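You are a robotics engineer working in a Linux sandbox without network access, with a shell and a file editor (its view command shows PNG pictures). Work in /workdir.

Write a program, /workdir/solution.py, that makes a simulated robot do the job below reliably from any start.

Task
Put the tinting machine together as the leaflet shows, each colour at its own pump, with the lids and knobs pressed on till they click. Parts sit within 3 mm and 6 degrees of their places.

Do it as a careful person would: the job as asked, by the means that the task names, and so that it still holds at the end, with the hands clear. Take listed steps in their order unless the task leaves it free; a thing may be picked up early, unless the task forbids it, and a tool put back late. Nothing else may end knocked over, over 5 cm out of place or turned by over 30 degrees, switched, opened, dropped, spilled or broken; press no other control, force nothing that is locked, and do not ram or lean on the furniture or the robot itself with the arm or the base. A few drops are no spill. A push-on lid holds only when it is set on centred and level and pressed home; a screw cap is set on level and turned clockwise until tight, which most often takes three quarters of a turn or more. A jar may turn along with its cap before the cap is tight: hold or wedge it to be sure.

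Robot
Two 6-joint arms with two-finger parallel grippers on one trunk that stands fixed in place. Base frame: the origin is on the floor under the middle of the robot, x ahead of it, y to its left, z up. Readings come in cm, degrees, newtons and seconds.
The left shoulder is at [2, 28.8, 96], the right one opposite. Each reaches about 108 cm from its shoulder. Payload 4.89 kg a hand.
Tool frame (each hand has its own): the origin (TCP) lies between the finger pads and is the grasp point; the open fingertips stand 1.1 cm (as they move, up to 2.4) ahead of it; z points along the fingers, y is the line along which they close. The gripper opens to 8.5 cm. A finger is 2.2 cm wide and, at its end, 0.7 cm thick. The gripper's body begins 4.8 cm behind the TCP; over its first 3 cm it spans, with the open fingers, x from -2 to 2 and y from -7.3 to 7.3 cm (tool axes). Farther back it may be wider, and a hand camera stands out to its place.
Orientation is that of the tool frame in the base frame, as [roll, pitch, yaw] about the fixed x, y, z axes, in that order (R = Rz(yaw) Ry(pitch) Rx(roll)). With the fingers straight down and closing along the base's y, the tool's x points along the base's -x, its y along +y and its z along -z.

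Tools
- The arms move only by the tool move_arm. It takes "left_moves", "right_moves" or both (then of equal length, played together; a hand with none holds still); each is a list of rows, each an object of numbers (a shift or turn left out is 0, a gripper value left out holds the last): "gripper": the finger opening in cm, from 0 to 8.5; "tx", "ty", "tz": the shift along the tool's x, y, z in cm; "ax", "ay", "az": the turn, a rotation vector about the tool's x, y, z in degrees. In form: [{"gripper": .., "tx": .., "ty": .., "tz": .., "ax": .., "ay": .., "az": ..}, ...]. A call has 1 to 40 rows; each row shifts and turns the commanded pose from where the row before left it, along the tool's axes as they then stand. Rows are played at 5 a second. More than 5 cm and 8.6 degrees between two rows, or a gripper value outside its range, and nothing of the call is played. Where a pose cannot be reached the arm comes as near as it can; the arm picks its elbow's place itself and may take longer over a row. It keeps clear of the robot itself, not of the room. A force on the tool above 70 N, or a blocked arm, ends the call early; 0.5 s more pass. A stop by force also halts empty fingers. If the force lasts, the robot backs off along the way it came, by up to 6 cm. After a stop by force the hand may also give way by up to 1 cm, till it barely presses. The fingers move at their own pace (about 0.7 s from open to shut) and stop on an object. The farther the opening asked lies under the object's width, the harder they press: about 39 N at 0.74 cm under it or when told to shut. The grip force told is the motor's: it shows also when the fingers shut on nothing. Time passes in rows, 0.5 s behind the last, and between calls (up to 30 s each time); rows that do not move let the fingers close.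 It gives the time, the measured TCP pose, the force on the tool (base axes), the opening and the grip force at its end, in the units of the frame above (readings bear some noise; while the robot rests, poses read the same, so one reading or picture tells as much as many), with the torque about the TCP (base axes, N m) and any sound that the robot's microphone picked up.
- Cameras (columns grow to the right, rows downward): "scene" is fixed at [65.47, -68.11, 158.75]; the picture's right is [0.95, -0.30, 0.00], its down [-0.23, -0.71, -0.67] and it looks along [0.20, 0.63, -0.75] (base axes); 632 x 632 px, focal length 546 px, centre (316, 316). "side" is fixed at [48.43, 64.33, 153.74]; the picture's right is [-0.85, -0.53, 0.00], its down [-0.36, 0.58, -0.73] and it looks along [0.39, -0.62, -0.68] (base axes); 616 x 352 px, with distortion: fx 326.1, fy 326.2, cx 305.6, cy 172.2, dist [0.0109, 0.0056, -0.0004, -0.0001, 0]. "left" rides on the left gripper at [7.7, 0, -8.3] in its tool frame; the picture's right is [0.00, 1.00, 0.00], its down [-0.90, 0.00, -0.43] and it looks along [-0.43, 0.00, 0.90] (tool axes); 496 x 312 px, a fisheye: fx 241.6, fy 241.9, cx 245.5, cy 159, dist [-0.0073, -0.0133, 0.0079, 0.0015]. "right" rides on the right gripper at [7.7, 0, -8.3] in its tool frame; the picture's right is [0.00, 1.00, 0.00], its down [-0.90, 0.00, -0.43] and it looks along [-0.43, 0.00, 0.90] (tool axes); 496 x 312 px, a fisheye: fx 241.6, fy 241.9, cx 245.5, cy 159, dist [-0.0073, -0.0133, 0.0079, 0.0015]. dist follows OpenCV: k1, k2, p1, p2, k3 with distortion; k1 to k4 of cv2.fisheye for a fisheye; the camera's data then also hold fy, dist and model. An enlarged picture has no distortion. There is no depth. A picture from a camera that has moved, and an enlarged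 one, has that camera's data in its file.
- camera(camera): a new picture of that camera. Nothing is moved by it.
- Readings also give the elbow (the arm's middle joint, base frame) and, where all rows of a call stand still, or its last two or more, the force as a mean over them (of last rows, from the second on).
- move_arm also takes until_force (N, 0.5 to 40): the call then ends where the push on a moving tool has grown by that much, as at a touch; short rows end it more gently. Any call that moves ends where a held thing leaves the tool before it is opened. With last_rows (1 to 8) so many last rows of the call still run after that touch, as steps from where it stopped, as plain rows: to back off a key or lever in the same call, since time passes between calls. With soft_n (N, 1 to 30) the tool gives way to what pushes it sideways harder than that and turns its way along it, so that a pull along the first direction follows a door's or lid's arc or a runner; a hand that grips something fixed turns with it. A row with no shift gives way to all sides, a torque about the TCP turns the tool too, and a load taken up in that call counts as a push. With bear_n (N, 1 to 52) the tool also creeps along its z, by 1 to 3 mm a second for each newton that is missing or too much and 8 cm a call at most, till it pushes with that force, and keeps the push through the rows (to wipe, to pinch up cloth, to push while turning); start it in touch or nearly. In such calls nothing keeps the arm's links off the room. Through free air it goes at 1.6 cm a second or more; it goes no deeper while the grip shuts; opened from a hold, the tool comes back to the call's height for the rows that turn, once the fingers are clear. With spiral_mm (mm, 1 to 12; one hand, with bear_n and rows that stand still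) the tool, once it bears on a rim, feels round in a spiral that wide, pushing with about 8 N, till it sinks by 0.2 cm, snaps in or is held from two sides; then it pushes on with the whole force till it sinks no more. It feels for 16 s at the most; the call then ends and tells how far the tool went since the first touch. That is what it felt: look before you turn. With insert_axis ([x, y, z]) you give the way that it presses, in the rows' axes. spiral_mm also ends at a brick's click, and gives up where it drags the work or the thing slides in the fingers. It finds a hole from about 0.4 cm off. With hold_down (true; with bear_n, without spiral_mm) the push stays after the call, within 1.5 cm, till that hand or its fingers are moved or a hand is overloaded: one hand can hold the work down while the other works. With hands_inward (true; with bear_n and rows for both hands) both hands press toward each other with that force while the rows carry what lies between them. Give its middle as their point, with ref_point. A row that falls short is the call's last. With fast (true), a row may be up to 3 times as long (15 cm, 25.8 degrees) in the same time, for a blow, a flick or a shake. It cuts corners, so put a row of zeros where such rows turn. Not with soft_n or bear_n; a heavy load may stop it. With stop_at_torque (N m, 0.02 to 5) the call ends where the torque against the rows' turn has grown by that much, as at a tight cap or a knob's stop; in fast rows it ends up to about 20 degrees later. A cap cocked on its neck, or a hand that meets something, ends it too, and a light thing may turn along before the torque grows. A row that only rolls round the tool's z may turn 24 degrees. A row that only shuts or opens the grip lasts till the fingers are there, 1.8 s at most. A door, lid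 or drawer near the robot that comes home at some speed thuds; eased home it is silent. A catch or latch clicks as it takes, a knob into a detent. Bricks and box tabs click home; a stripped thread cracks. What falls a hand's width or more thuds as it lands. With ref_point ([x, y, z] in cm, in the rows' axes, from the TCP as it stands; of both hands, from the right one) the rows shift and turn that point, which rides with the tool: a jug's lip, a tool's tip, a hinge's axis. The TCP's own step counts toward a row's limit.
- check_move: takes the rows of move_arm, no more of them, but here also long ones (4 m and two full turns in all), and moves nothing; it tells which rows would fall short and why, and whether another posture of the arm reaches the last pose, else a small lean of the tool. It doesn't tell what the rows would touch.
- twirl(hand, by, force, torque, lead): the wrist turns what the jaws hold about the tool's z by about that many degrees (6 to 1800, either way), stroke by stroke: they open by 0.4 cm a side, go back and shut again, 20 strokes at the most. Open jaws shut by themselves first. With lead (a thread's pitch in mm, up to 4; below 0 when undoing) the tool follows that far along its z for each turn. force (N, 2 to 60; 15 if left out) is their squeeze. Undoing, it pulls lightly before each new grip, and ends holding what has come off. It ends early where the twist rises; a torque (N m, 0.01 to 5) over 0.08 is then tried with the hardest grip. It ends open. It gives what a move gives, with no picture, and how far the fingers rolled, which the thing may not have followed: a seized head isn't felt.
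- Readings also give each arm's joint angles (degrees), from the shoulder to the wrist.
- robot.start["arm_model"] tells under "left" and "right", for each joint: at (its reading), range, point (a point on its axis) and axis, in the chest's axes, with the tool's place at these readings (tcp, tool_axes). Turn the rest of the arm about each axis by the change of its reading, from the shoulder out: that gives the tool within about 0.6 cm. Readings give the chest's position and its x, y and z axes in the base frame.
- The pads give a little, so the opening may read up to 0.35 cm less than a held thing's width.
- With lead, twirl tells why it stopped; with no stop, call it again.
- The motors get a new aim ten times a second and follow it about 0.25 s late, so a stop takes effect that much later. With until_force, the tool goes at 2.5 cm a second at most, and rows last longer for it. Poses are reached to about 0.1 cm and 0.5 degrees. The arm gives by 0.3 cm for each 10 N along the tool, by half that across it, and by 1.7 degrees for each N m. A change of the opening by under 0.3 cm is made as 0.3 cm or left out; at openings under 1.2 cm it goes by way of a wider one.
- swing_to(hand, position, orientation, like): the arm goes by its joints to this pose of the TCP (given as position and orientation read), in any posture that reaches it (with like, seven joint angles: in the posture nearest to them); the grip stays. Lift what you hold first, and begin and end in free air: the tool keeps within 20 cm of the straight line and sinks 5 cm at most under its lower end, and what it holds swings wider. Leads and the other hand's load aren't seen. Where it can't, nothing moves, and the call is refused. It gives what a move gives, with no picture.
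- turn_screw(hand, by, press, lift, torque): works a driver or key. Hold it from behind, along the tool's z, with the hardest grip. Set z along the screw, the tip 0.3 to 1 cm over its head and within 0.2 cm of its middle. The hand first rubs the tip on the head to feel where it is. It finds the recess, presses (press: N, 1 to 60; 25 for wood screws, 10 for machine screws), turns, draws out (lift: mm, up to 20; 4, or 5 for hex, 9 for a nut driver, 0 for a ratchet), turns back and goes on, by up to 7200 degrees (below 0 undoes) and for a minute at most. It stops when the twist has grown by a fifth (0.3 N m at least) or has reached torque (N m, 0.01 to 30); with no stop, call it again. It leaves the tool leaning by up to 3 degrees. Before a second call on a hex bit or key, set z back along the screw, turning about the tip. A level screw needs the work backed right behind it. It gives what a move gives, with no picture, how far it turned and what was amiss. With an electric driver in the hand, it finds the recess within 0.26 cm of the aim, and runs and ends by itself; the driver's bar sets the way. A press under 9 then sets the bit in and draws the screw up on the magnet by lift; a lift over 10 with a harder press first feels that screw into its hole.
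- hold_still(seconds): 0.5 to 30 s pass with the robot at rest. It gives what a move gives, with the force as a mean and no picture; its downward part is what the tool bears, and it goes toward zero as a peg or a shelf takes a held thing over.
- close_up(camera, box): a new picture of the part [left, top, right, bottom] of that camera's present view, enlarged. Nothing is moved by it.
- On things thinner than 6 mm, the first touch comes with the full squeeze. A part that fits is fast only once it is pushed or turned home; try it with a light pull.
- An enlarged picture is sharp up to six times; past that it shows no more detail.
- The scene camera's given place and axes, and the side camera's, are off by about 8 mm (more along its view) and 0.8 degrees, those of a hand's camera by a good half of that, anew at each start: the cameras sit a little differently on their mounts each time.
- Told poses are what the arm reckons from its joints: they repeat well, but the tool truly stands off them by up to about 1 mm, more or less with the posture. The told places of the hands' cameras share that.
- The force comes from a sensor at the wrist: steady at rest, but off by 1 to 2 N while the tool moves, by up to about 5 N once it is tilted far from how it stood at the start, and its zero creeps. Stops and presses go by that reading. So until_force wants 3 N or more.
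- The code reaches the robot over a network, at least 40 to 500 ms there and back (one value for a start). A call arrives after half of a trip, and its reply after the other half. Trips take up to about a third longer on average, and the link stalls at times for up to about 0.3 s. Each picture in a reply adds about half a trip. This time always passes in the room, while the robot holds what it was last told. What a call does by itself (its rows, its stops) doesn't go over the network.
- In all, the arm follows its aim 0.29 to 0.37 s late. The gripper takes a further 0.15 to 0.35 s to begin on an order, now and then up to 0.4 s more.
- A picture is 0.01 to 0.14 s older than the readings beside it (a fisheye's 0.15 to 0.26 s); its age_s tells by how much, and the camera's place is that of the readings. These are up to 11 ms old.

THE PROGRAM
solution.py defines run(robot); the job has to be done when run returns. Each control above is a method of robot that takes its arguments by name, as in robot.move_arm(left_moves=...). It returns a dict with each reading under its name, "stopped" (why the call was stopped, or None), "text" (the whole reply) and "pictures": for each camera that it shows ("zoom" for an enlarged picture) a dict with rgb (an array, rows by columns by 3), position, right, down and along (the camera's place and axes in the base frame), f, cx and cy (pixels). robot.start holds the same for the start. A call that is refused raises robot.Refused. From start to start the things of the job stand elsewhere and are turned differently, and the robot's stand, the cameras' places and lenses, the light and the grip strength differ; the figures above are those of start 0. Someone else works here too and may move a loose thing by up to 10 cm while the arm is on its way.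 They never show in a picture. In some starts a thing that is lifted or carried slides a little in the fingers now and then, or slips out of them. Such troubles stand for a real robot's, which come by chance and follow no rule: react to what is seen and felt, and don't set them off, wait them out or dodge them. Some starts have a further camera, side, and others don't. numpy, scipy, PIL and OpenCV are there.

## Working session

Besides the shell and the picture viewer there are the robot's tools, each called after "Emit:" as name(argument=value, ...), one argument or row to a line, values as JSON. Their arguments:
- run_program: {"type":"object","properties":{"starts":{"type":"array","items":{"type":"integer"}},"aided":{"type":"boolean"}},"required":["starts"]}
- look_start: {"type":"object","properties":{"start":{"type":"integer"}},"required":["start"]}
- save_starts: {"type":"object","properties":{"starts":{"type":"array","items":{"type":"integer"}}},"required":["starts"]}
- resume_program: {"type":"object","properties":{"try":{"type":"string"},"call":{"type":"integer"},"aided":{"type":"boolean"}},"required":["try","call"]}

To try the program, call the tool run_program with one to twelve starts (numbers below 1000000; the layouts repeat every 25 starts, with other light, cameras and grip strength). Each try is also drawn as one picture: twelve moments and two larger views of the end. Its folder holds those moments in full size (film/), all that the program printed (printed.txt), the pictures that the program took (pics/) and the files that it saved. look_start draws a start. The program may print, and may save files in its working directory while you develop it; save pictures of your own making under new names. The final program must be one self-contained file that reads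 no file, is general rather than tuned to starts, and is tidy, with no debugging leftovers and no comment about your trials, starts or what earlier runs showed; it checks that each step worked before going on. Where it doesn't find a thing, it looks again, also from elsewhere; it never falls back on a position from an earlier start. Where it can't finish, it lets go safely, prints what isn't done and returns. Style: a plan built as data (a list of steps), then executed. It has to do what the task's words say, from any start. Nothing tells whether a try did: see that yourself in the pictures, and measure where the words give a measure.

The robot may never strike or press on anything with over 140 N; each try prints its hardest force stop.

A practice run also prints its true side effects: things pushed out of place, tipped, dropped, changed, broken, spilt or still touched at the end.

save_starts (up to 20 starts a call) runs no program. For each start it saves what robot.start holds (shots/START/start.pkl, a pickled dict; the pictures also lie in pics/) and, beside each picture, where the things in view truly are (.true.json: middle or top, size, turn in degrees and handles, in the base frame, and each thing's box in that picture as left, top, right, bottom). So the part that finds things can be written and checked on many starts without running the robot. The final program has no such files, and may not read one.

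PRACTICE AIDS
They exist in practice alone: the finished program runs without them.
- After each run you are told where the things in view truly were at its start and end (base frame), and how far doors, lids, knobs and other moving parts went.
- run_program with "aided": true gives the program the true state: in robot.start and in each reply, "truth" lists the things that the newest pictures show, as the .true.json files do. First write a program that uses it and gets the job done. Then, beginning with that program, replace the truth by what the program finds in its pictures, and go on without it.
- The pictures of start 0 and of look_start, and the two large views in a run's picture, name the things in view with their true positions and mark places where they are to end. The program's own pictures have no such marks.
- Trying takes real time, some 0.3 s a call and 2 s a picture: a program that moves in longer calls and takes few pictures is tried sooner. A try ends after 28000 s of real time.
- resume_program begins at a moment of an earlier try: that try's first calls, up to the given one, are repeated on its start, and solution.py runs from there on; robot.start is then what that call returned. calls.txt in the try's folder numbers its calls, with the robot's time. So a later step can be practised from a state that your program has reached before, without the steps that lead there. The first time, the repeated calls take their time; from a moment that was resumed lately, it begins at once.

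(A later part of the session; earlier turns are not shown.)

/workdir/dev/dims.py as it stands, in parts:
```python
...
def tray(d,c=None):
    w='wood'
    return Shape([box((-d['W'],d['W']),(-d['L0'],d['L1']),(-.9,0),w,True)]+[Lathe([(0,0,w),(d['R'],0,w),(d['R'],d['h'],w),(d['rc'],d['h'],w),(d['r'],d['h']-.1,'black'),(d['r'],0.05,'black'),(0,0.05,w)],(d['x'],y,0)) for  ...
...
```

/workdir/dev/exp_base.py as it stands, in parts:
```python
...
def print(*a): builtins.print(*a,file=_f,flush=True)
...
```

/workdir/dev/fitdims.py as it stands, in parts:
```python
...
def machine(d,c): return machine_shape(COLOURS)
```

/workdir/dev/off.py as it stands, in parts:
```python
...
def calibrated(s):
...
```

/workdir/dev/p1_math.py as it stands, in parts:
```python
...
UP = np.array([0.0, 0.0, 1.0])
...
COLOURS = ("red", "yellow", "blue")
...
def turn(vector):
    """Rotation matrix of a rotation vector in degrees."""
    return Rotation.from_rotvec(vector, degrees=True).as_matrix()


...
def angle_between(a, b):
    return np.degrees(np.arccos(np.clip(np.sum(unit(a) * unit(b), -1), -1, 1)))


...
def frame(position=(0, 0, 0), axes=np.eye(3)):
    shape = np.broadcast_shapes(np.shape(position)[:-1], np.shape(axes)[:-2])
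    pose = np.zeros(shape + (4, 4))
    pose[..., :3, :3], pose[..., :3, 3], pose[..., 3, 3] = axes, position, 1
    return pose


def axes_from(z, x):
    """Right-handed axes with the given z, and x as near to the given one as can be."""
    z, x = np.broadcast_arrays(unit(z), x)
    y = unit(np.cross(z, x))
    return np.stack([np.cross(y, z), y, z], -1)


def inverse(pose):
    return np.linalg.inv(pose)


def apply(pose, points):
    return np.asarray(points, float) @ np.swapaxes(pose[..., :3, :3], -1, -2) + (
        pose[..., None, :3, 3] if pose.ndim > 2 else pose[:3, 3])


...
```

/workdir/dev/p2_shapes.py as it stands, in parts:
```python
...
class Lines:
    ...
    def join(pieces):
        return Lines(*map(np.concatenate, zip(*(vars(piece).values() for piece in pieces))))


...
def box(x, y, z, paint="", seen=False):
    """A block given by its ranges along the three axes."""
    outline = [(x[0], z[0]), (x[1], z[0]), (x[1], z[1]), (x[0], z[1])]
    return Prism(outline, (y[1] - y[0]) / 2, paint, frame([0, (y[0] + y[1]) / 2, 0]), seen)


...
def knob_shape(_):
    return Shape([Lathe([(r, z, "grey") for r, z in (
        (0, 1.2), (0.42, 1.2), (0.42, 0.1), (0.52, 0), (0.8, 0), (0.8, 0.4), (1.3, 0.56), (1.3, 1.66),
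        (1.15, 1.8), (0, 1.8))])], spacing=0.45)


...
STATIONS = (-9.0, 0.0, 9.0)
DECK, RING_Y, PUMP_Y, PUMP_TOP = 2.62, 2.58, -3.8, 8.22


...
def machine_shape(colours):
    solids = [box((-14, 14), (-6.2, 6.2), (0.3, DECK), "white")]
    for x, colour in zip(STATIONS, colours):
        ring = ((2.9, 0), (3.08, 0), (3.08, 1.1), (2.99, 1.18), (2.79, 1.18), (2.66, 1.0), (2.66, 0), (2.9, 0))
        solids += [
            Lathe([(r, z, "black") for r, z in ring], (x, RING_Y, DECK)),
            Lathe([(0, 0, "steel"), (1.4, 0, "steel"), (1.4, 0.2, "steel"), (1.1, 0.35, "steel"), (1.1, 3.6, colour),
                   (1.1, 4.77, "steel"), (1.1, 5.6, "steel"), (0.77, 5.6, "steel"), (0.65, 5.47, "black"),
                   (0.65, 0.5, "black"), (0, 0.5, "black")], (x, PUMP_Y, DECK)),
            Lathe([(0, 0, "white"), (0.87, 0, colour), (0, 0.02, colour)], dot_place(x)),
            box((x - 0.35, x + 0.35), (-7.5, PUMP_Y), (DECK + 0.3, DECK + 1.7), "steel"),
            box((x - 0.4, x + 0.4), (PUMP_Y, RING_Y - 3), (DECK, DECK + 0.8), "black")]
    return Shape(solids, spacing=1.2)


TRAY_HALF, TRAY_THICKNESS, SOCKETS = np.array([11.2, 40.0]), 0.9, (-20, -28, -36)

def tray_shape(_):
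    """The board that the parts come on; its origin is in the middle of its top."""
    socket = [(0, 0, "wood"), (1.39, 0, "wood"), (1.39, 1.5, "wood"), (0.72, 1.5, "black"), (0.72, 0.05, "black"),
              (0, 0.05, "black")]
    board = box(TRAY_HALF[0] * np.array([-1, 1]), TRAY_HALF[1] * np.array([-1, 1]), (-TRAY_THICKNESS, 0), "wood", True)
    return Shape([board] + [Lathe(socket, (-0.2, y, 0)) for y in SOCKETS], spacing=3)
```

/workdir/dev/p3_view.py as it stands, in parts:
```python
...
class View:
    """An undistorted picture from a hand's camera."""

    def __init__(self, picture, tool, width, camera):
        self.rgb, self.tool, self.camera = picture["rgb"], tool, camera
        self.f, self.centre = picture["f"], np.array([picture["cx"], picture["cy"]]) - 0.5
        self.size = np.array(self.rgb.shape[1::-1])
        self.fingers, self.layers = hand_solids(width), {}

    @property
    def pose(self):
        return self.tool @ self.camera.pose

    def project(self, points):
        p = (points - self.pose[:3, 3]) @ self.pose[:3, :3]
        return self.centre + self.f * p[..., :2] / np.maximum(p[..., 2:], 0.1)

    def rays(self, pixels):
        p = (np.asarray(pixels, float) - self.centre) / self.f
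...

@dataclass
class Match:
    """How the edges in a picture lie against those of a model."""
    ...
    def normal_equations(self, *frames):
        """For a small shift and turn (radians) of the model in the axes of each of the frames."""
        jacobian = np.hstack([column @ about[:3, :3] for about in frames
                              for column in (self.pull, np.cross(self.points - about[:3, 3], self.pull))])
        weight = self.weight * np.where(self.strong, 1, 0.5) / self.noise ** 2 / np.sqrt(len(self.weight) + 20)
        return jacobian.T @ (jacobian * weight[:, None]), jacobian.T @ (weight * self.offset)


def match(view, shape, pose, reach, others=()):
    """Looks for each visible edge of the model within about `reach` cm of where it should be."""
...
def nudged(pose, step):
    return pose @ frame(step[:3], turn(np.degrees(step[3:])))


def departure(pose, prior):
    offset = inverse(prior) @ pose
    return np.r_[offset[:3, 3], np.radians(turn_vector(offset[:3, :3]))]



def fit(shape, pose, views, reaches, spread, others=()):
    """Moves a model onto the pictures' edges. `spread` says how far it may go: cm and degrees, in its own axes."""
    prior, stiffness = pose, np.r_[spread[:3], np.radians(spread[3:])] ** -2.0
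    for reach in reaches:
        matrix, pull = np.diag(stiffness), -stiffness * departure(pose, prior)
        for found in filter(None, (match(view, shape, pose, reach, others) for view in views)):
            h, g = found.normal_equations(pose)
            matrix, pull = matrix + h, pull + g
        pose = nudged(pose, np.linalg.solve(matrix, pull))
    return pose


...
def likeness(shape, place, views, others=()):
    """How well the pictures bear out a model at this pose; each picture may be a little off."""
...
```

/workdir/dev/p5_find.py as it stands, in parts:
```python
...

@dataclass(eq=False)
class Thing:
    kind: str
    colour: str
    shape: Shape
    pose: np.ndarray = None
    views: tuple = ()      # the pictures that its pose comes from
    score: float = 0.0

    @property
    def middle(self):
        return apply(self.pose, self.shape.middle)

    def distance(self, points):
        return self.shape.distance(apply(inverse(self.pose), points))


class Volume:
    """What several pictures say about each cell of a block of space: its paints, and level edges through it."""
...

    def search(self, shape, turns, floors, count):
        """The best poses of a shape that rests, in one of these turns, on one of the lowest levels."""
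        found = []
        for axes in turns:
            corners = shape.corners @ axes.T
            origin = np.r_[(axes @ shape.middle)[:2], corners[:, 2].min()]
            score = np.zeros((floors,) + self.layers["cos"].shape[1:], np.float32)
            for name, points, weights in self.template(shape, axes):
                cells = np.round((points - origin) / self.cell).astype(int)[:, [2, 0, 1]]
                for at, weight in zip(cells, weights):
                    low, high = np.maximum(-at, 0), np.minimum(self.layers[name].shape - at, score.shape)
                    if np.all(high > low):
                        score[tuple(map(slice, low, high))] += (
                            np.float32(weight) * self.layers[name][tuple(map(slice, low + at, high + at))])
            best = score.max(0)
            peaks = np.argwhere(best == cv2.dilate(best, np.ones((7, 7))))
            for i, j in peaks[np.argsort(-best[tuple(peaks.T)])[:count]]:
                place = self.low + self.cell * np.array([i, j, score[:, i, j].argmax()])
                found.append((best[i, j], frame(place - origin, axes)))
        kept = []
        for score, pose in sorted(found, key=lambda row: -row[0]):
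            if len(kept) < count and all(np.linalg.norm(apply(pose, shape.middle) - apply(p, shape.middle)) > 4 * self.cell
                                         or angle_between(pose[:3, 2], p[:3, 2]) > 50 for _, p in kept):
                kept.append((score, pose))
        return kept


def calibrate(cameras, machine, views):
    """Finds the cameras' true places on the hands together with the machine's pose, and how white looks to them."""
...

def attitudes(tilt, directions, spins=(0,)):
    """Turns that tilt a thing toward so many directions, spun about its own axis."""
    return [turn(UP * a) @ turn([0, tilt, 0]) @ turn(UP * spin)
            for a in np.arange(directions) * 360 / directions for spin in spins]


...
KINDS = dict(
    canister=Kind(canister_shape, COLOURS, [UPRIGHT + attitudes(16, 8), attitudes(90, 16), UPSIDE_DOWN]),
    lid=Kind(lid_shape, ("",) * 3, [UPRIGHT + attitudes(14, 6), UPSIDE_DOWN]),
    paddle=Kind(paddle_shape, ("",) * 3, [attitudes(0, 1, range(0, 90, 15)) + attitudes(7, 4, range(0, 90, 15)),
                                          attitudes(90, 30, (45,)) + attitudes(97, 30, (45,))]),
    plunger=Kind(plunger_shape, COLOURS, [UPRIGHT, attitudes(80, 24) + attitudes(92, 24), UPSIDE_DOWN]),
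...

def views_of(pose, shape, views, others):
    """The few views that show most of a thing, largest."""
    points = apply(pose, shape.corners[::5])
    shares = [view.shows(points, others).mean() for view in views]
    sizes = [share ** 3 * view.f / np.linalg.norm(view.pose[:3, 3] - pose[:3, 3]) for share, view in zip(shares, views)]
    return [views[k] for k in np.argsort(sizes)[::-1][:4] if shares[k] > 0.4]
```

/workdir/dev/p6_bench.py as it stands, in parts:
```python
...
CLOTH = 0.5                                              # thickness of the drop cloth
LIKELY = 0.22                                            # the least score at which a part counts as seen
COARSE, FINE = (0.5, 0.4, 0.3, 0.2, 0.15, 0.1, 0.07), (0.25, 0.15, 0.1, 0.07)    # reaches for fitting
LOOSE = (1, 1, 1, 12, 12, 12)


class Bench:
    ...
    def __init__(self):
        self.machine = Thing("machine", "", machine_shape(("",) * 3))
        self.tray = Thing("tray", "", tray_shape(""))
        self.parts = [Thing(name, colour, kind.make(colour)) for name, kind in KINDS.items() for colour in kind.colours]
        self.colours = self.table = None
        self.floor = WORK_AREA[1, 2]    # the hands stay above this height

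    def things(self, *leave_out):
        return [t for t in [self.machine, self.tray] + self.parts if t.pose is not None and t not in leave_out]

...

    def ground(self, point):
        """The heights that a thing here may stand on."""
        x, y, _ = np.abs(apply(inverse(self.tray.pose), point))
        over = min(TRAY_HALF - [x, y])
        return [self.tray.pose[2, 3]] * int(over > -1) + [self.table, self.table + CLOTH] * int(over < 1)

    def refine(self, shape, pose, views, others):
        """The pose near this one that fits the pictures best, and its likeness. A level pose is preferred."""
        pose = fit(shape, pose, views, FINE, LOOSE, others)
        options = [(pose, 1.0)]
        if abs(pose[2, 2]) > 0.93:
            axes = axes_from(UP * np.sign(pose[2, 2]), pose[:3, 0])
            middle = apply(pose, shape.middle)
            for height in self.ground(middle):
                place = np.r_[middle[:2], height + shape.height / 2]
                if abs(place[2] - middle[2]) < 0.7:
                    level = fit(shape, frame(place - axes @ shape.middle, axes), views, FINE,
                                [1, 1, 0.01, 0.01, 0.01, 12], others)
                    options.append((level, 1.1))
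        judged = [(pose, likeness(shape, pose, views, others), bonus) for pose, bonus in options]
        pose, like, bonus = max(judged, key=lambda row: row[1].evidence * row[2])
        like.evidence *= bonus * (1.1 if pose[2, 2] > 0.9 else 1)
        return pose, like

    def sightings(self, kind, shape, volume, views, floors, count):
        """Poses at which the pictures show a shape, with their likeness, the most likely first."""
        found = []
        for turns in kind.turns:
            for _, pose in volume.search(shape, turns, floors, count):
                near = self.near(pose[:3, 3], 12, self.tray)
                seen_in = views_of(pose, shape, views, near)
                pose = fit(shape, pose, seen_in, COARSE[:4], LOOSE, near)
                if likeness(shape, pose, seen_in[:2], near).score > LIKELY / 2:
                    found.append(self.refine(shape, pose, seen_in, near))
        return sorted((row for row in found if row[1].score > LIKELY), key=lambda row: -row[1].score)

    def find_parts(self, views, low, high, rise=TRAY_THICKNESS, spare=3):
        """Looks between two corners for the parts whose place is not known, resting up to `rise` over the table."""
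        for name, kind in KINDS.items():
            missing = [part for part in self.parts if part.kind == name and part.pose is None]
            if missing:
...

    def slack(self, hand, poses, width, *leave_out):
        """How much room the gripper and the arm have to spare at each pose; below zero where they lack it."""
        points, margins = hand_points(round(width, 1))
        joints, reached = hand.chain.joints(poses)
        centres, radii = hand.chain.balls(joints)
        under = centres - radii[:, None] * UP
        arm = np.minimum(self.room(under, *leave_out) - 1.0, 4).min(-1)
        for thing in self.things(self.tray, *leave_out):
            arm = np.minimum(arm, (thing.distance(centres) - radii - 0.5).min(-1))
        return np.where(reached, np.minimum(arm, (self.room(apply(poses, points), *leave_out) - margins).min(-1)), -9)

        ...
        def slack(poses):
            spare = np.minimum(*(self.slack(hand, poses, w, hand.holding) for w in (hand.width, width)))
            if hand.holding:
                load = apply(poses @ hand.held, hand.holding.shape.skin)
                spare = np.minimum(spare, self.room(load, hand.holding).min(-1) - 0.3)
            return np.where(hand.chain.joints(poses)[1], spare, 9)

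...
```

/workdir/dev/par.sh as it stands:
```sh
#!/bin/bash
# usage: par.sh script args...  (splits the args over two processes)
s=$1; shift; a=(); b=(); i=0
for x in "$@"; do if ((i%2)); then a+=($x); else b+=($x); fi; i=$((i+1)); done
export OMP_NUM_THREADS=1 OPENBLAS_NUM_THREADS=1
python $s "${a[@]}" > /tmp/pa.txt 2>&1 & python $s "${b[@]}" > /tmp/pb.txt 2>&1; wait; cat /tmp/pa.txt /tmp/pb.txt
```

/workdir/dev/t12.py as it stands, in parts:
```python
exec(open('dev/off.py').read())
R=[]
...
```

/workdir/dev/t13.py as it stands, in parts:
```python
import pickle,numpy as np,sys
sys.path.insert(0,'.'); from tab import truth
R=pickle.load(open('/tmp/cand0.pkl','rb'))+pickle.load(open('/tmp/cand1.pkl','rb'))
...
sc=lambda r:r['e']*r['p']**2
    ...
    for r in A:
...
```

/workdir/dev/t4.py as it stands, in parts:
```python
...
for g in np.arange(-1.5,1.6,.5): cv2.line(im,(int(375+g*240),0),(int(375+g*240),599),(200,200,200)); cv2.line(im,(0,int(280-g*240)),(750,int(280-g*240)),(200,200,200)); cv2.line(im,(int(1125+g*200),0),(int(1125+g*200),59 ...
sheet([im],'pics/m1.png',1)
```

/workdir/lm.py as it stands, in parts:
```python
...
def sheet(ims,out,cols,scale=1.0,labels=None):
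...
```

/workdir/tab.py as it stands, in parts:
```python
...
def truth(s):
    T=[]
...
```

```bash
cd /workdir; mv /tmp/cand2.pkl /tmp/cand1.pkl; sed -i 's/\[:5\]/[:3]/g' dev/t13.py; python dev/t13.py
cat > dev/t9.py <<'E'
exec(open('dev/off.py').read())
def crop(v,items,c,half=3,size=200):
    s=v.f/np.dot(c-v.pose[:3,3],v.pose[:3,2]); u=v.project(c); k=size/(2*half*s)
    A=np.array([[k,0,size/2-k*u[0]],[0,k,size/2-k*u[1]]]); im=cv2.warpAffine(v.rgb,A,(size,size),flags=cv2.INTER_CUBIC); raw=im.copy()
    for shape,pose in items:
        m=match(v,shape,pose,.07)
        if m is None: continue
        for q,w,st in zip(v.project(m.points),m.weight,m.strong):
            if st: q=A@np.r_[q,1]; cv2.circle(im,(int(q[0]*16),int(q[1]*16)),16,(0,255,0) if w>.4 else (255,0,255),-1,cv2.LINE_AA,4)
    return raw,im
rows=[]
for arg in sys.argv[1:]:
    s,name,x,y=arg.split(':'); s=int(s); b,views=calibrated(s); M=b.machine
    name=name.replace('_',' '); t=min([t for t in truth(s%25) if name in t['name']],key=lambda t:np.hypot(t['centre'][0]-float(x),t['centre'][1]-float(y))); c=np.array(t['centre'])
    k=name.split()[-1]; K=KINDS[k]; sh=K.make(name.split()[0])
    V=Volume(views,[c[0]-6,c[1]-6,80],[c[0]+6,c[1]+6,92.5],.4,[M]); R=[]
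    for a,p in [r for g in K.turns for r in V.search(sh,g,3,2)]:
        vs=views_of(p,sh,views,[M]); q,l=b.refine(sh,fit(sh,p,vs,COARSE[:4],LOOSE,[M]),vs,[M]); R.append((l.merit,q,vs)); d=np.linalg.norm(apply(q,sh.middle)-c)
        if d<2: print(arg,f"t{t['tilt']} stage1 {a:.2f} d0 {np.linalg.norm(apply(p,sh.middle)-c):.1f} t0 {angle_between(p[:3,2],UP):.0f} -> d {d:.2f} t {angle_between(q[:3,2],UP):.0f} e {l.edges:.2f} p {l.paint:.2f} ev {l.evidence:.0f} n{len(vs)}")
    _,q,vs=max(R,key=lambda r:r[0]); ims=[i for v in vs for i in crop(v,[(sh,q)],c,sh.radius*1.4)]; rows+=ims+[ims[0]*0]*(8-len(ims))
sheet(rows,'pics/m1.png',8)
E
python dev/t9.py 10:knob:75:-40 18:knob:81:-50 19:knob:76:-47 2:knob:71:-50
```

```text
canister 36 of 72; median score 0.5
  T 12:blue g0 rk0 a0.70 s0 0.19 e0.32 p0.88 ev133 n4 d0.1 t10/9 (93,8)
  T 18:yellow g0 rk0 a0.93 s0 0.23 e0.39 p0.82 ev114 n4 d0.2 t6/5 (100,34)
  T 19:blue g0 rk0 a0.89 s0 0.27 e0.39 p0.85 ev184 n4 d0.1 t0/0 (87,16)
  E 4:red g0 rk0 a1.12 s0 0.40 e0.43 p0.99 ev192 n4 d0.4 t0/0 (77,22)
  F 24:blue g1 rk3 a0.47 s0 0.21 e0.25 p0.97 ev12 n4 d46.1 t91/0 (104,-22)
  F 10:blue g0 rk4 a0.42 s0 0.21 e0.23 p0.98 ev8 n2 d68.1 t22/1 (97,-52)
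  F 24:blue g1 rk4 a0.45 s0 0.15 e0.22 p0.97 ev-3 n4 d45.7 t86/0 (104,-22)
lid 36 of 72; median score 0.56
  T 6: g0 rk2 a0.62 s0 0.37 e0.57 p0.88 ev202 n4 d0.1 t0/0 (67,31)
  T 4: g0 rk0 a0.92 s0 0.43 e0.47 p0.99 ev168 n4 d0.1 t0/0 (64,20)
  T 4: g0 rk1 a0.88 s0 0.49 e0.46 p0.99 ev154 n4 d0.2 t0/0 (61,11)
paddle 36 of 72; median score 0.46
  T 18: g0 rk1 a0.42 s0 0.25 e0.51 p0.73 ev166 n4 d0.1 t0/0 (93,-28)
  T 18: g0 rk0 a0.43 s0 0.29 e0.54 p0.72 ev179 n4 d0.1 t0/0 (93,-36)
  T 0: g1 rk2 a0.80 s0 0.29 e0.38 p0.94 ev79 n4 d0.1 t91/90 (95,-12)
  F 24: g0 rk3 a0.34 s0 0.16 e0.25 p0.91 ev15 n4 d4.2 t10/88 (91,-18)
  F 9: g0 rk2 a0.35 s0 0.26 e0.24 p0.87 ev15 n4 d4.0 t5/90 (96,-7)
  F 0: g1 rk6 a0.51 s0 0.08 e0.19 p0.84 ev-4 n4 d4.8 t100/90 (96,-7)
plunger 35 of 72; median score 0.5
  T 6:red g0 rk1 a0.53 s0 0.17 e0.52 p0.75 ev118 n4 d0.1 t0/0 (76,-29)
  T 18:blue g0 rk2 a0.37 s0 0.28 e0.48 p0.82 ev111 n4 d0.1 t0/0 (97,-9)
  T 2:yellow g0 rk0 a0.69 s0 0.40 e0.49 p0.83 ev108 n4 d0.1 t0/0 (84,-46)
  E 6:blue g0 rk0 a0.66 s0 0.30 e0.60 p0.75 ev117 n4 d0.3 t1/0 (70,-11)
  F 14:blue g1 rk0 a0.56 s0 0.20 e0.34 p0.83 ev32 n4 d22.2 t92/0 (107,-18)
  F 14:blue g1 rk3 a0.49 s0 0.08 e0.17 p0.66 ev-4 n2 d48.0 t98/0 (108,42)
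  F 14:blue g2 rk4 a0.33 s0 0.05 e0.16 p0.62 ev-7 n3 d45.3 t179/0 (110,-44)
knob 36 of 72; median score 0.52
  T 18: g3 rk2 a0.60 s0 0.15 e0.29 p0.78 ev25 n4 d0.4 t175/90 (81,-50)
  T 10: g0 rk2 a0.53 s0 0.14 e0.30 p0.83 ev15 n3 d0.3 t0/90 (75,-40)
  T 0: g0 rk2 a0.73 s0 0.58 e0.53 p0.85 ev76 n4 d0.1 t0/0 (71,-23)
  E 10: g0 rk2 a0.53 s0 0.14 e0.30 p0.83 ev15 n3 d0.3 t0/90 (75,-40)
  E 18: g3 rk2 a0.60 s0 0.15 e0.29 p0.78 ev25 n4 d0.4 t175/90 (81,-50)
  E 24: g0 rk0 a0.91 s0 0.61 e0.59 p0.99 ev88 n4 d0.4 t3/0 (68,-14)
  E 24: g1 rk6 a1.02 s0 0.56 e0.66 p0.98 ev42 n2 d0.4 t2/0 (67,-34)
  F 14: g0 rk6 a0.46 s0 0.37 e0.43 p0.92 ev13 n1 d70.6 t29/0 (106,42)
  F 15: g0 rk3 a0.55 s0 0.33 e0.40 p0.90 ev12 n1 d77.1 t29/0 (106,57)
  F 14: g3 rk6 a0.46 s0 0.26 e0.34 p0.93 ev10 n1 d70.7 t153/0 (106,42)
10:knob:75:-40 t90 stage1 0.54 d0 0.4 t0 0 -> d 0.31 t 0 e 0.30 p 0.83 ev 15 n3
10:knob:75:-40 t90 stage1 0.77 d0 0.1 t0 45 -> d 0.44 t 32 e 0.27 p 0.79 ev 11 n3
10:knob:75:-40 t90 stage1 0.74 d0 0.1 t0 45 -> d 0.36 t 50 e 0.21 p 0.76 ev 5 n3
10:knob:75:-40 t90 stage1 0.68 d0 0.4 t0 90 -> d 0.06 t 93 e 0.17 p 0.84 ev -7 n3
10:knob:75:-40 t90 stage1 0.67 d0 0.0 t0 90 -> d 0.22 t 89 e 0.23 p 0.88 ev 3 n3
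10:knob:75:-40 t90 stage1 0.62 d0 0.6 t0 180 -> d 0.27 t 180 e 0.27 p 0.78 ev 14 n3
18:knob:81:-50 t90 stage1 0.54 d0 0.4 t0 0 -> d 0.40 t 0 e 0.25 p 0.87 ev 15 n4
18:knob:81:-50 t90 stage1 0.70 d0 0.1 t0 45 -> d 0.42 t 50 e 0.26 p 0.83 ev 14 n4
18:knob:81:-50 t90 stage1 0.69 d0 0.3 t0 45 -> d 0.36 t 78 e 0.29 p 0.88 ev 17 n4
18:knob:81:-50 t90 stage1 0.66 d0 0.8 t0 90 -> d 0.46 t 78 e 0.25 p 0.77 ev 11 n4
18:knob:81:-50 t90 stage1 0.62 d0 0.4 t0 90 -> d 0.41 t 101 e 0.25 p 0.84 ev 14 n4
18:knob:81:-50 t90 stage1 0.60 d0 0.0 t0 180 -> d 0.29 t 180 e 0.28 p 0.82 ev 24 n4
19:knob:76:-47 t180 stage1 0.79 d0 0.0 t0 0 -> d 0.19 t 8 e 0.49 p 0.96 ev 53 n4
19:knob:76:-47 t180 stage1 1.00 d0 0.3 t0 45 -> d 0.20 t 34 e 0.41 p 0.96 ev 38 n4
19:knob:76:-47 t180 stage1 0.99 d0 0.3 t0 45 -> d 0.23 t 43 e 0.42 p 0.97 ev 30 n3
19:knob:76:-47 t180 stage1 0.91 d0 0.4 t0 90 -> d 0.37 t 99 e 0.29 p 0.99 ev 11 n3
19:knob:76:-47 t180 stage1 0.91 d0 0.4 t0 90 -> d 0.30 t 89 e 0.24 p 0.99 ev 4 n4
19:knob:76:-47 t180 stage1 0.89 d0 0.4 t0 180 -> d 0.15 t 180 e 0.45 p 0.97 ev 73 n4
2:knob:71:-50 t48 stage1 0.58 d0 0.4 t0 0 -> d 0.35 t 11 e 0.36 p 0.96 ev 27 n4
2:knob:71:-50 t48 stage1 0.77 d0 0.0 t0 45 -> d 0.18 t 46 e 0.47 p 0.99 ev 59 n4
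2:knob:71:-50 t48 stage1 0.76 d0 0.6 t0 45 -> d 0.36 t 34 e 0.35 p 0.96 ev 22 n4
2:knob:71:-50 t48 stage1 0.72 d0 0.8 t0 90 -> d 0.61 t 92 e 0.26 p 0.97 ev 7 n4
2:knob:71:-50 t48 stage1 0.66 d0 0.6 t0 90 -> d 0.56 t 78 e 0.20 p 0.96 ev -4 n4
2:knob:71:-50 t48 stage1 0.61 d0 0.6 t0 180 -> d 0.44 t 167 e 0.26 p 0.94 ev 8 n4
```

View /workdir/pics/m1.png

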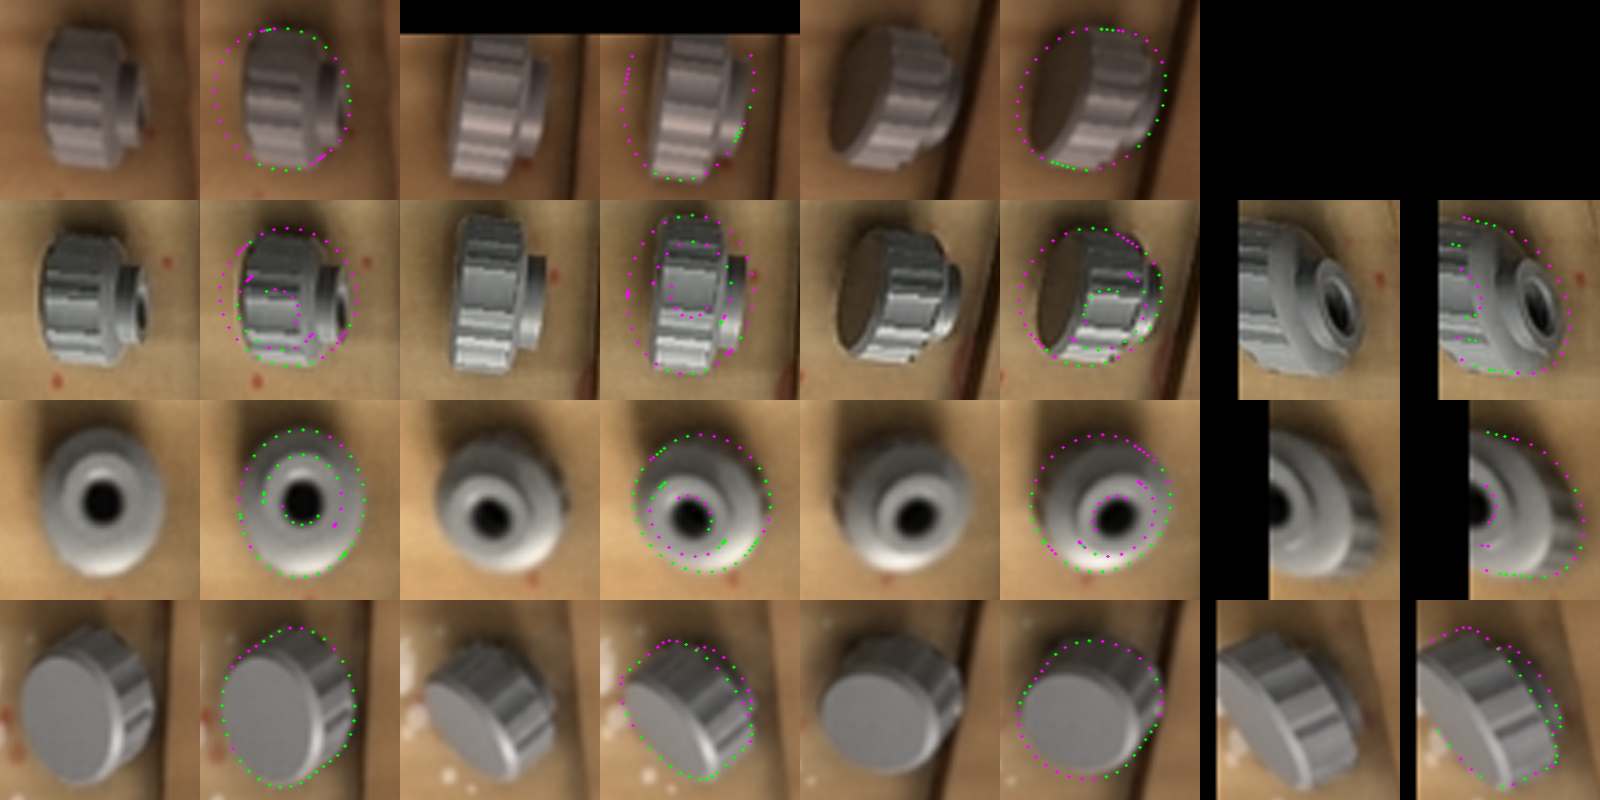

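```bash
cd /workdir; cat > dev/t14.py <<'E'
src=open('dev/t9.py').read(); exec(src[:src.index('rows=[]')])
rows=[]
for s,c in ((10,[74.9,-39.8,81.3]),(18,[81.1,-50.2,81.3])):
    b,views=calibrated(s); sh=knob_shape(''); c=np.array(c); R=[]
    for A in attitudes(90,12):
        p=frame(c-A@sh.middle,A); vs=views_of(p,sh,views,[]); q,l=b.refine(sh,p,vs,[]); R.append((l.merit,q,vs))
        print(s,A[:,2].round(1),'->',q[:3,2].round(2),(apply(q,sh.middle)-c).round(2),f'e {l.edges:.2f} p {l.paint:.2f} ev {l.evidence:.0f}')
    _,q,vs=max(R,key=lambda r:r[0]); ims=[i for v in vs for i in crop(v,[(sh,q)],c,sh.radius*1.4)]; rows+=ims+[ims[0]*0]*(8-len(ims))
sheet(rows,'pics/m1.png',8)
E
python dev/t14.py
```

```text
10 [1. 0. 0.] -> [ 0.98  0.17 -0.05] [-0.05 -0.03 -0.27] e 0.17 p 0.83 ev -5
10 [0.9 0.5 0. ] -> [ 0.89  0.46 -0.04] [-0.01  0.01 -0.05] e 0.14 p 0.84 ev -10
10 [0.5 0.9 0. ] -> [ 0.54  0.84 -0.06] [-0.1  -0.04 -0.17] e 0.18 p 0.83 ev -4
10 [0. 1. 0.] -> [-0.06  1.    0.03] [-0.01 -0.07 -0.05] e 0.25 p 0.90 ev 7
10 [-0.5  0.9  0. ] -> [-0.47  0.88 -0.01] [-0.03 -0.12 -0.15] e 0.17 p 0.86 ev -7
10 [-0.9  0.5  0. ] -> [-0.88  0.47  0.03] [-0.07  0.02 -0.12] e 0.18 p 0.81 ev -4
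10 [-1.  0.  0.] -> [-1.    0.02  0.03] [-0.05 -0.01 -0.03] e 0.17 p 0.77 ev -2
10 [-0.9 -0.5  0. ] -> [-0.79 -0.61  0.02] [ 0.16 -0.   -0.17] e 0.22 p 0.89 ev -0
10 [-0.5 -0.9  0. ] -> [-0.33 -0.94  0.03] [ 0.06 -0.02 -0.05] e 0.28 p 0.83 ev 13
10 [-0. -1.  0.] -> [-0.08 -1.   -0.04] [ 0.   -0.02  0.01] e 0.41 p 0.97 ev 36
10 [ 0.5 -0.9  0. ] -> [ 0.5  -0.87  0.08] [-0.14 -0.09  0.03] e 0.26 p 0.90 ev 5
10 [ 0.9 -0.5  0. ] -> [ 0.8  -0.6  -0.02] [-0.12 -0.15 -0.05] e 0.15 p 0.81 ev -10
18 [1. 0. 0.] -> [ 1.   -0.02 -0.03] [-0.04 -0.1  -0.09] e 0.16 p 0.84 ev -5
18 [0.9 0.5 0. ] -> [ 0.91  0.41 -0.02] [-0.01 -0.06 -0.04] e 0.17 p 0.87 ev -9
18 [0.5 0.9 0. ] -> [ 0.44  0.89 -0.08] [-0.04 -0.15 -0.  ] e 0.17 p 0.86 ev -7
18 [0. 1. 0.] -> [-0.01  1.   -0.07] [-0.03 -0.12  0.08] e 0.24 p 0.89 ev 7
18 [-0.5  0.9  0. ] -> [-0.42  0.89 -0.16] [-0.01 -0.23 -0.12] e 0.21 p 0.91 ev -0
18 [-0.9  0.5  0. ] -> [-0.85  0.52 -0.02] [-0.02 -0.03  0.11] e 0.17 p 0.86 ev -7
18 [-1.  0.  0.] -> [-1.    0.06  0.06] [-0.04 -0.12 -0.07] e 0.21 p 0.79 ev 4
18 [-0.9 -0.5  0. ] -> [-0.84 -0.55 -0.01] [ 0.13 -0.11  0.07] e 0.23 p 0.89 ev 1
18 [-0.5 -0.9  0. ] -> [-0.37 -0.93 -0.  ] [ 0.04 -0.01  0.08] e 0.23 p 0.96 ev 6
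18 [-0. -1.  0.] -> [-0.08 -1.   -0.01] [-0.01 -0.04  0.07] e 0.45 p 0.97 ev 57
18 [ 0.5 -0.9  0. ] -> [ 0.43 -0.9   0.1 ] [-0.12 -0.11  0.06] e 0.21 p 0.91 ev -0
18 [ 0.9 -0.5  0. ] -> [ 0.84 -0.54 -0.02] [-0.12 -0.11 -0.01] e 0.15 p 0.83 ev -9
```

```bash
cd /workdir
python - <<'E'
s=open('dev/p3_view.py').read()
old=s[s.index("\ndef fit("):s.index("@dataclass\nclass Likeness")]
new='''def fit(shape, pose, views, reaches, spread, others=(), pivot=None):
    """Moves a model onto the pictures' edges. `spread` says how far it may go, in cm and degrees,
    along and about the axes of the pivot, which is the model's middle unless given."""
    prior = pivot = pose @ frame(shape.middle) if pivot is None else pivot
    offset, stiffness = inverse(pivot) @ pose, np.r_[spread[:3], np.radians(spread[3:])] ** -2.0
    for reach in reaches:
        matrix, pull = np.diag(stiffness), -stiffness * departure(pivot, prior)
        for found in filter(None, (match(view, shape, pivot @ offset, reach, others) for view in views)):
            h, g = found.normal_equations(pivot)
            matrix, pull = matrix + h, pull + g
        pivot = nudged(pivot, np.linalg.solve(matrix, pull))
    return pivot @ offset


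'''
s=s.replace(old,new); open('dev/p3_view.py','w').write(s)

s=open('dev/p5_find.py').read()
old=s[s.index("@dataclass(eq=False)\nclass Thing"):s.index("    @property\n    def middle")]
new='''@dataclass(eq=False)
class Thing:
    shape: Shape
    kind: Kind = None
    colour: str = ""
    pose: np.ndarray = None    # None while its place is not known
    views: tuple = ()          # the pictures that its pose comes from
    doubt: bool = False        # it needs a close look before it is gripped
    station: float = None      # where on the machine it is mounted
    clicked: bool = False

'''
s=s.replace(old,new)
old=s[s.index("def attitudes("):s.index("def views_of")]
s=s.replace(old,'')
open('dev/p5_find.py','w').write(s)

s=open('dev/p2_shapes.py').read()
s+='''

def attitudes(tilt, directions=1, spins=(0,)):
    """Turns that tilt a thing toward so many directions, spun about its own axis."""
    return [turn(UP * a) @ turn([0, tilt, 0]) @ turn(UP * spin)
            for a in np.arange(directions) * 360 / directions for spin in spins]


@dataclass(eq=False)
class Kind:
    """A kind of part: how it is recognised, gripped and mounted."""
    name: str
    make: object           # builds its shape from its colour
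    colours: tuple
    turns: list            # the ways it may lie about, in groups that are searched apart
    rests: tuple           # tilts at which it can be set down
    width: float           # where it is gripped
    stretch: tuple         # the lowest, best and highest place on its axis to grip
    seat: tuple            # y and z of its foot in the machine's frame, once mounted
    entry: float           # how far it travels into or onto its guide
    guide: str = ""        # the part that it is threaded into or onto, if not the machine
    press: tuple = ()      # for a part that clicks: height of the face to press and the finger opening for it

    def seat_pose(self, machine_pose, station):
        return machine_pose @ frame([station, *self.seat])


CANISTER = Kind("canister", canister_shape, COLOURS, [attitudes(0) + attitudes(16, 8), attitudes(90, 16), attitudes(180)],
                rests=(0, 90), width=5.2, stretch=(1.5, 6.3, 7.3), seat=(RING_Y, DECK), entry=1.2)
PADDLE = Kind("paddle", paddle_shape, ("",) * 3,
              [attitudes(0, 1, range(0, 90, 15)) + attitudes(7, 4, range(0, 90, 15)),
               attitudes(90, 30, (45,)) + attitudes(97, 30, (45,))],
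              rests=(0, 90), width=0.76, stretch=(5.5, 8.6, 9.45), seat=(RING_Y, DECK + 0.37), entry=7.25, guide="canister")
LID = Kind("lid", lid_shape, ("",) * 3, [attitudes(0) + attitudes(14, 6), attitudes(180)],
           rests=(0, 60), width=5.88, stretch=(0, 0.8, 1.1), seat=(RING_Y, DECK + 6.85), entry=3.25, guide="paddle",
           press=(1.2, 2.6))
KNOB = Kind("knob", knob_shape, ("",) * 3,
            [[axes] for axes in attitudes(0) + attitudes(45, 8) + attitudes(90, 12) + attitudes(180)],
            rests=(0, 48, 90), width=2.6, stretch=(0.56, 1.25, 1.66), seat=(RING_Y, DECK + 9.08), entry=1.0, guide="paddle",
            press=(1.8, 0.0))
PLUNGER = Kind("plunger", plunger_shape, COLOURS, [attitudes(0), attitudes(80, 24) + attitudes(92, 24), attitudes(180)],
               rests=(84,), width=2.38, stretch=(5, 5.8, 6.3), seat=(PUMP_Y, PUMP_TOP - 5), entry=5.0)
KINDS = (CANISTER, PADDLE, LID, KNOB, PLUNGER)
'''
open('dev/p2_shapes.py','w').write(s)

s=open('dev/p6_bench.py').read()
s=s.replace('''        self.machine = Thing("machine", "", machine_shape(("",) * 3))
        self.tray = Thing("tray", "", tray_shape(""))
        self.parts = [Thing(name, colour, kind.make(colour)) for name, kind in KINDS.items() for colour in kind.colours]
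''','''        self.machine, self.tray = Thing(machine_shape(("",) * 3)), Thing(tray_shape())
        self.parts = [Thing(kind.make(colour), kind, colour) for kind in KINDS for colour in kind.colours]
''')
old=s[s.index("    def ground("):s.index("    def slack(")]
new='''    def ground(self, point):
        """The heights that a thing here may stand on."""
        over = min(TRAY_HALF - np.abs(apply(inverse(self.tray.pose), point))[:2])
        on_deck = np.all(np.abs(apply(inverse(self.machine.pose), point))[:2] < DECK_HALF)
        return ([self.tray.pose[2, 3]] * int(over > -1) + [self.table, self.table + CLOTH] * int(over < 1)
                + [self.machine.pose[2, 3] + DECK] * int(on_deck))

    def refine(self, shape, pose, views, others):
        """The pose near this one that fits the pictures best, and its likeness. A level pose is preferred."""
        pose = fit(shape, pose, views, FINE, LOOSE, others)
        options = [(pose, 1.0)]
        if abs(pose[2, 2]) > 0.93:
            axes = axes_from(UP * np.sign(pose[2, 2]), pose[:3, 0])
            middle = apply(pose, shape.middle)
            for height in self.ground(middle):
                place = np.r_[middle[:2], height + shape.height / 2]
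                if abs(place[2] - middle[2]) < 0.7:
                    options.append((fit(shape, frame(place - axes @ shape.middle, axes), views, FINE, LEVEL, others), 1.1))
        judged = [(pose, likeness(shape, pose, views, others), bonus) for pose, bonus in options]
        pose, like, bonus = max(judged, key=lambda row: row[1].evidence * row[2])
        like.evidence *= bonus
        return pose, like

    def sightings(self, kind, shape, volume, views, floors, count):
        """Poses at which the pictures show a shape, the most likely first."""
        found = []
        for turns in kind.turns:
            for _, pose in volume.search(shape, turns, floors, count):
                near = self.near(pose[:3, 3], 12, self.tray)
                seen_in = views_of(pose, shape, views, near)
                pose = fit(shape, pose, seen_in, COARSE[:4], (1, 1, 1, 25, 25, 25), near)
                if likeness(shape, pose, seen_in[:2], near).score > LIKELY / 2:
                    found.append((*self.refine(shape, pose, seen_in, near), seen_in))
        return sorted((row for row in found if row[1].score > LIKELY and row[1].merit > ENOUGH),
                      key=lambda row: -row[1].merit)

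    def find_parts(self, views, low, high, rise=TRAY_THICKNESS):
        """Looks between two corners for the parts whose place is not known, resting up to `rise` over the table."""
        for kind in (CANISTER, LID, PADDLE, PLUNGER, KNOB):
            missing = [part for part in self.parts if part.kind is kind and part.pose is None]
            if missing:
                volume = Volume(views, [*low, self.table], [*high, self.table + rise + 11.6], 0.4, self.things(self.tray))
            for colour in {part.colour: 0 for part in missing}:
                wanted = [part for part in missing if part.colour == colour]
                shape = wanted[0].shape
                for pose, like, seen_in in self.sightings(kind, shape, volume, views, round(rise / 0.4) + 1,
                                                          2 + 2 * len(wanted)):
                    if wanted and np.mean(self.room(apply(pose, shape.skin), self.tray) < -0.3) < 0.1 and all(
                            np.linalg.norm(apply(pose, shape.middle) - other.middle) > 2
                            for other in self.things() if other.kind is kind):
                        part = wanted.pop()
                        part.pose, part.views = pose, seen_in
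                        part.doubt = like.score < SURE or pose[2, 2] < 0.9999

    def room(self, points, *leave_out):
        """How far points are from the nearest thing or the table, up to 4 cm."""
        room = np.minimum(points[..., 2] - self.floor, 4)
        if self.tray.pose is not None:
            x, y, _ = np.moveaxis(points - self.tray.pose[:3, 3], -1, 0)
            room = np.minimum(room - CLOTH * (x > 0), np.minimum(CLEAR_AREA[0] - x, CLEAR_AREA[1] - np.abs(y)))
        for thing in self.things(*leave_out):
            corners = apply(thing.pose, thing.shape.corners)
            near = np.all((points > corners.min(0) - 4) & (points < corners.max(0) + 4), -1)
            if near.any():
                room[near] = np.minimum(room[near], thing.distance(points[near]))
        return room

'''
s=s.replace(old,new)
s=s.replace('''LOOSE = (1, 1, 1, 12, 12, 12)
''','''LOOSE, LEVEL = (1, 1, 1, 12, 12, 12), (1, 1, 0.01, 0.01, 0.01, 12)               # spreads for fitting
SURE, ENOUGH = 0.33, 16
CLEAR_AREA = (36, 75)                                    # ahead of and beside the tray's middle; beyond is clutter
''')
open('dev/p6_bench.py','w').write(s)
s=open('dev/p2_shapes.py').read()
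s=s.replace("def tray_shape(_):","def tray_shape():")
s=s.replace('''DECK, RING_Y, PUMP_Y, PUMP_TOP = 2.62, 2.58, -3.8, 8.22
''','''DECK_HALF, DECK, RING_Y, PUMP_Y, PUMP_TOP = np.array([14, 6.2]), 2.62, 2.58, -3.8, 8.22
''').replace('box((-14, 14), (-6.2, 6.2), (0.3, DECK), "white")','box(*np.outer(DECK_HALF, [-1, 1]), (0.3, DECK), "white")')
s=s.replace('box(TRAY_HALF[0] * np.array([-1, 1]), TRAY_HALF[1] * np.array([-1, 1]), (-TRAY_THICKNESS, 0), "wood", True)','box(*np.outer(TRAY_HALF, [-1, 1]), (-TRAY_THICKNESS, 0), "wood", True)')
open('dev/p2_shapes.py','w').write(s)
s=open('dev/p5_find.py').read()
s=s.replace('''            if len(kept) < count and all(''','''            if len(kept) < count and score > least and all(''').replace("def search(self, shape, turns, floors, count):","def search(self, shape, turns, floors, count, least=-np.inf):")
open('dev/p5_find.py','w').write(s)
s=open('dev/p6_bench.py').read()
s=s.replace("volume.search(shape, turns, floors, count):","volume.search(shape, turns, floors, count, 0.28):")
open('dev/p6_bench.py','w').write(s)
E
cat > dev/t8.py <<'E'
exec(open('dev/off.py').read())
def world(s):
    b,views=calibrated(s); M=b.machine; t1=time.time(); m=b.tray.pose[:3,3]
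    b.find_parts(views,m[:2]+[-17,-56],m[:2]+[29,54]); out=[]
    TT=truth(s%25)
    for p in b.parts:
        k=p.kind.name
        if p.pose is None: out.append(f'MISSING {p.colour} {k}'); continue
        tr=[x for x in TT if k in x['name'] and p.colour in x['name'] and not(k=='canister' and 'lid' in x['name'])]
        x=min(tr,key=lambda x:np.linalg.norm(p.middle-x['centre'])); d=np.linalg.norm(p.middle-x['centre']); dt=angle_between(p.pose[:3,2],UP)-x['tilt']
        if d>.3 or abs(dt)>4: out.append(f"{p.colour} {k} t{x['tilt']} d{d:.2f} dt{dt:.0f} n{len(p.views)}{'?' if p.doubt else ''}"+(str(p.middle) if d>2 else ''))
    print(s,f'{time.time()-t1:.0f}s doubts',sum(p.doubt for p in b.parts),' | '.join(out),flush=True)
    pickle.dump(dict(machine=M.pose,tray=b.tray.pose,parts=[p.pose for p in b.parts]),open(f'dev/worlds/{s%25}.pkl','wb'))
for s in sys.argv[1:]: world(int(s))
E
time dev/par.sh dev/t8.py 0 1 2 3 4 5 6 7 9 10 11 12 13 14 15 16 17 18 19 20 21 22 23 24
```

```text
1 31s doubts 5 
3 33s doubts 5 
5 30s doubts 5 
7 31s doubts 2 
10 29s doubts 4 
12 36s doubts 4 
14 36s doubts 5 
16 33s doubts 2 
18 35s doubts 9 
20 35s doubts 2 
22 34s doubts 3 
24 32s doubts 5  knob t0 d0.45 dt1 n2? |  knob t0 d0.39 dt3 n4?
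0 33s doubts 5 
2 33s doubts 3 
4 32s doubts 3 red canister t0 d0.40 dt0 n4 | blue plunger t78 d0.86 dt11 n4?
6 33s doubts 4 blue plunger t0 d0.31 dt1 n4?
9 29s doubts 3 
11 36s doubts 4 
13 34s doubts 5  paddle t7 d0.30 dt-0 n4?
15 34s doubts 5 
17 34s doubts 3 
19 35s doubts 5 
21 34s doubts 2 
23 37s doubts 5  paddle t90 d0.19 dt-6 n4?
real	7m14.595s
user	14m3.565s
sys	0m8.644s
```

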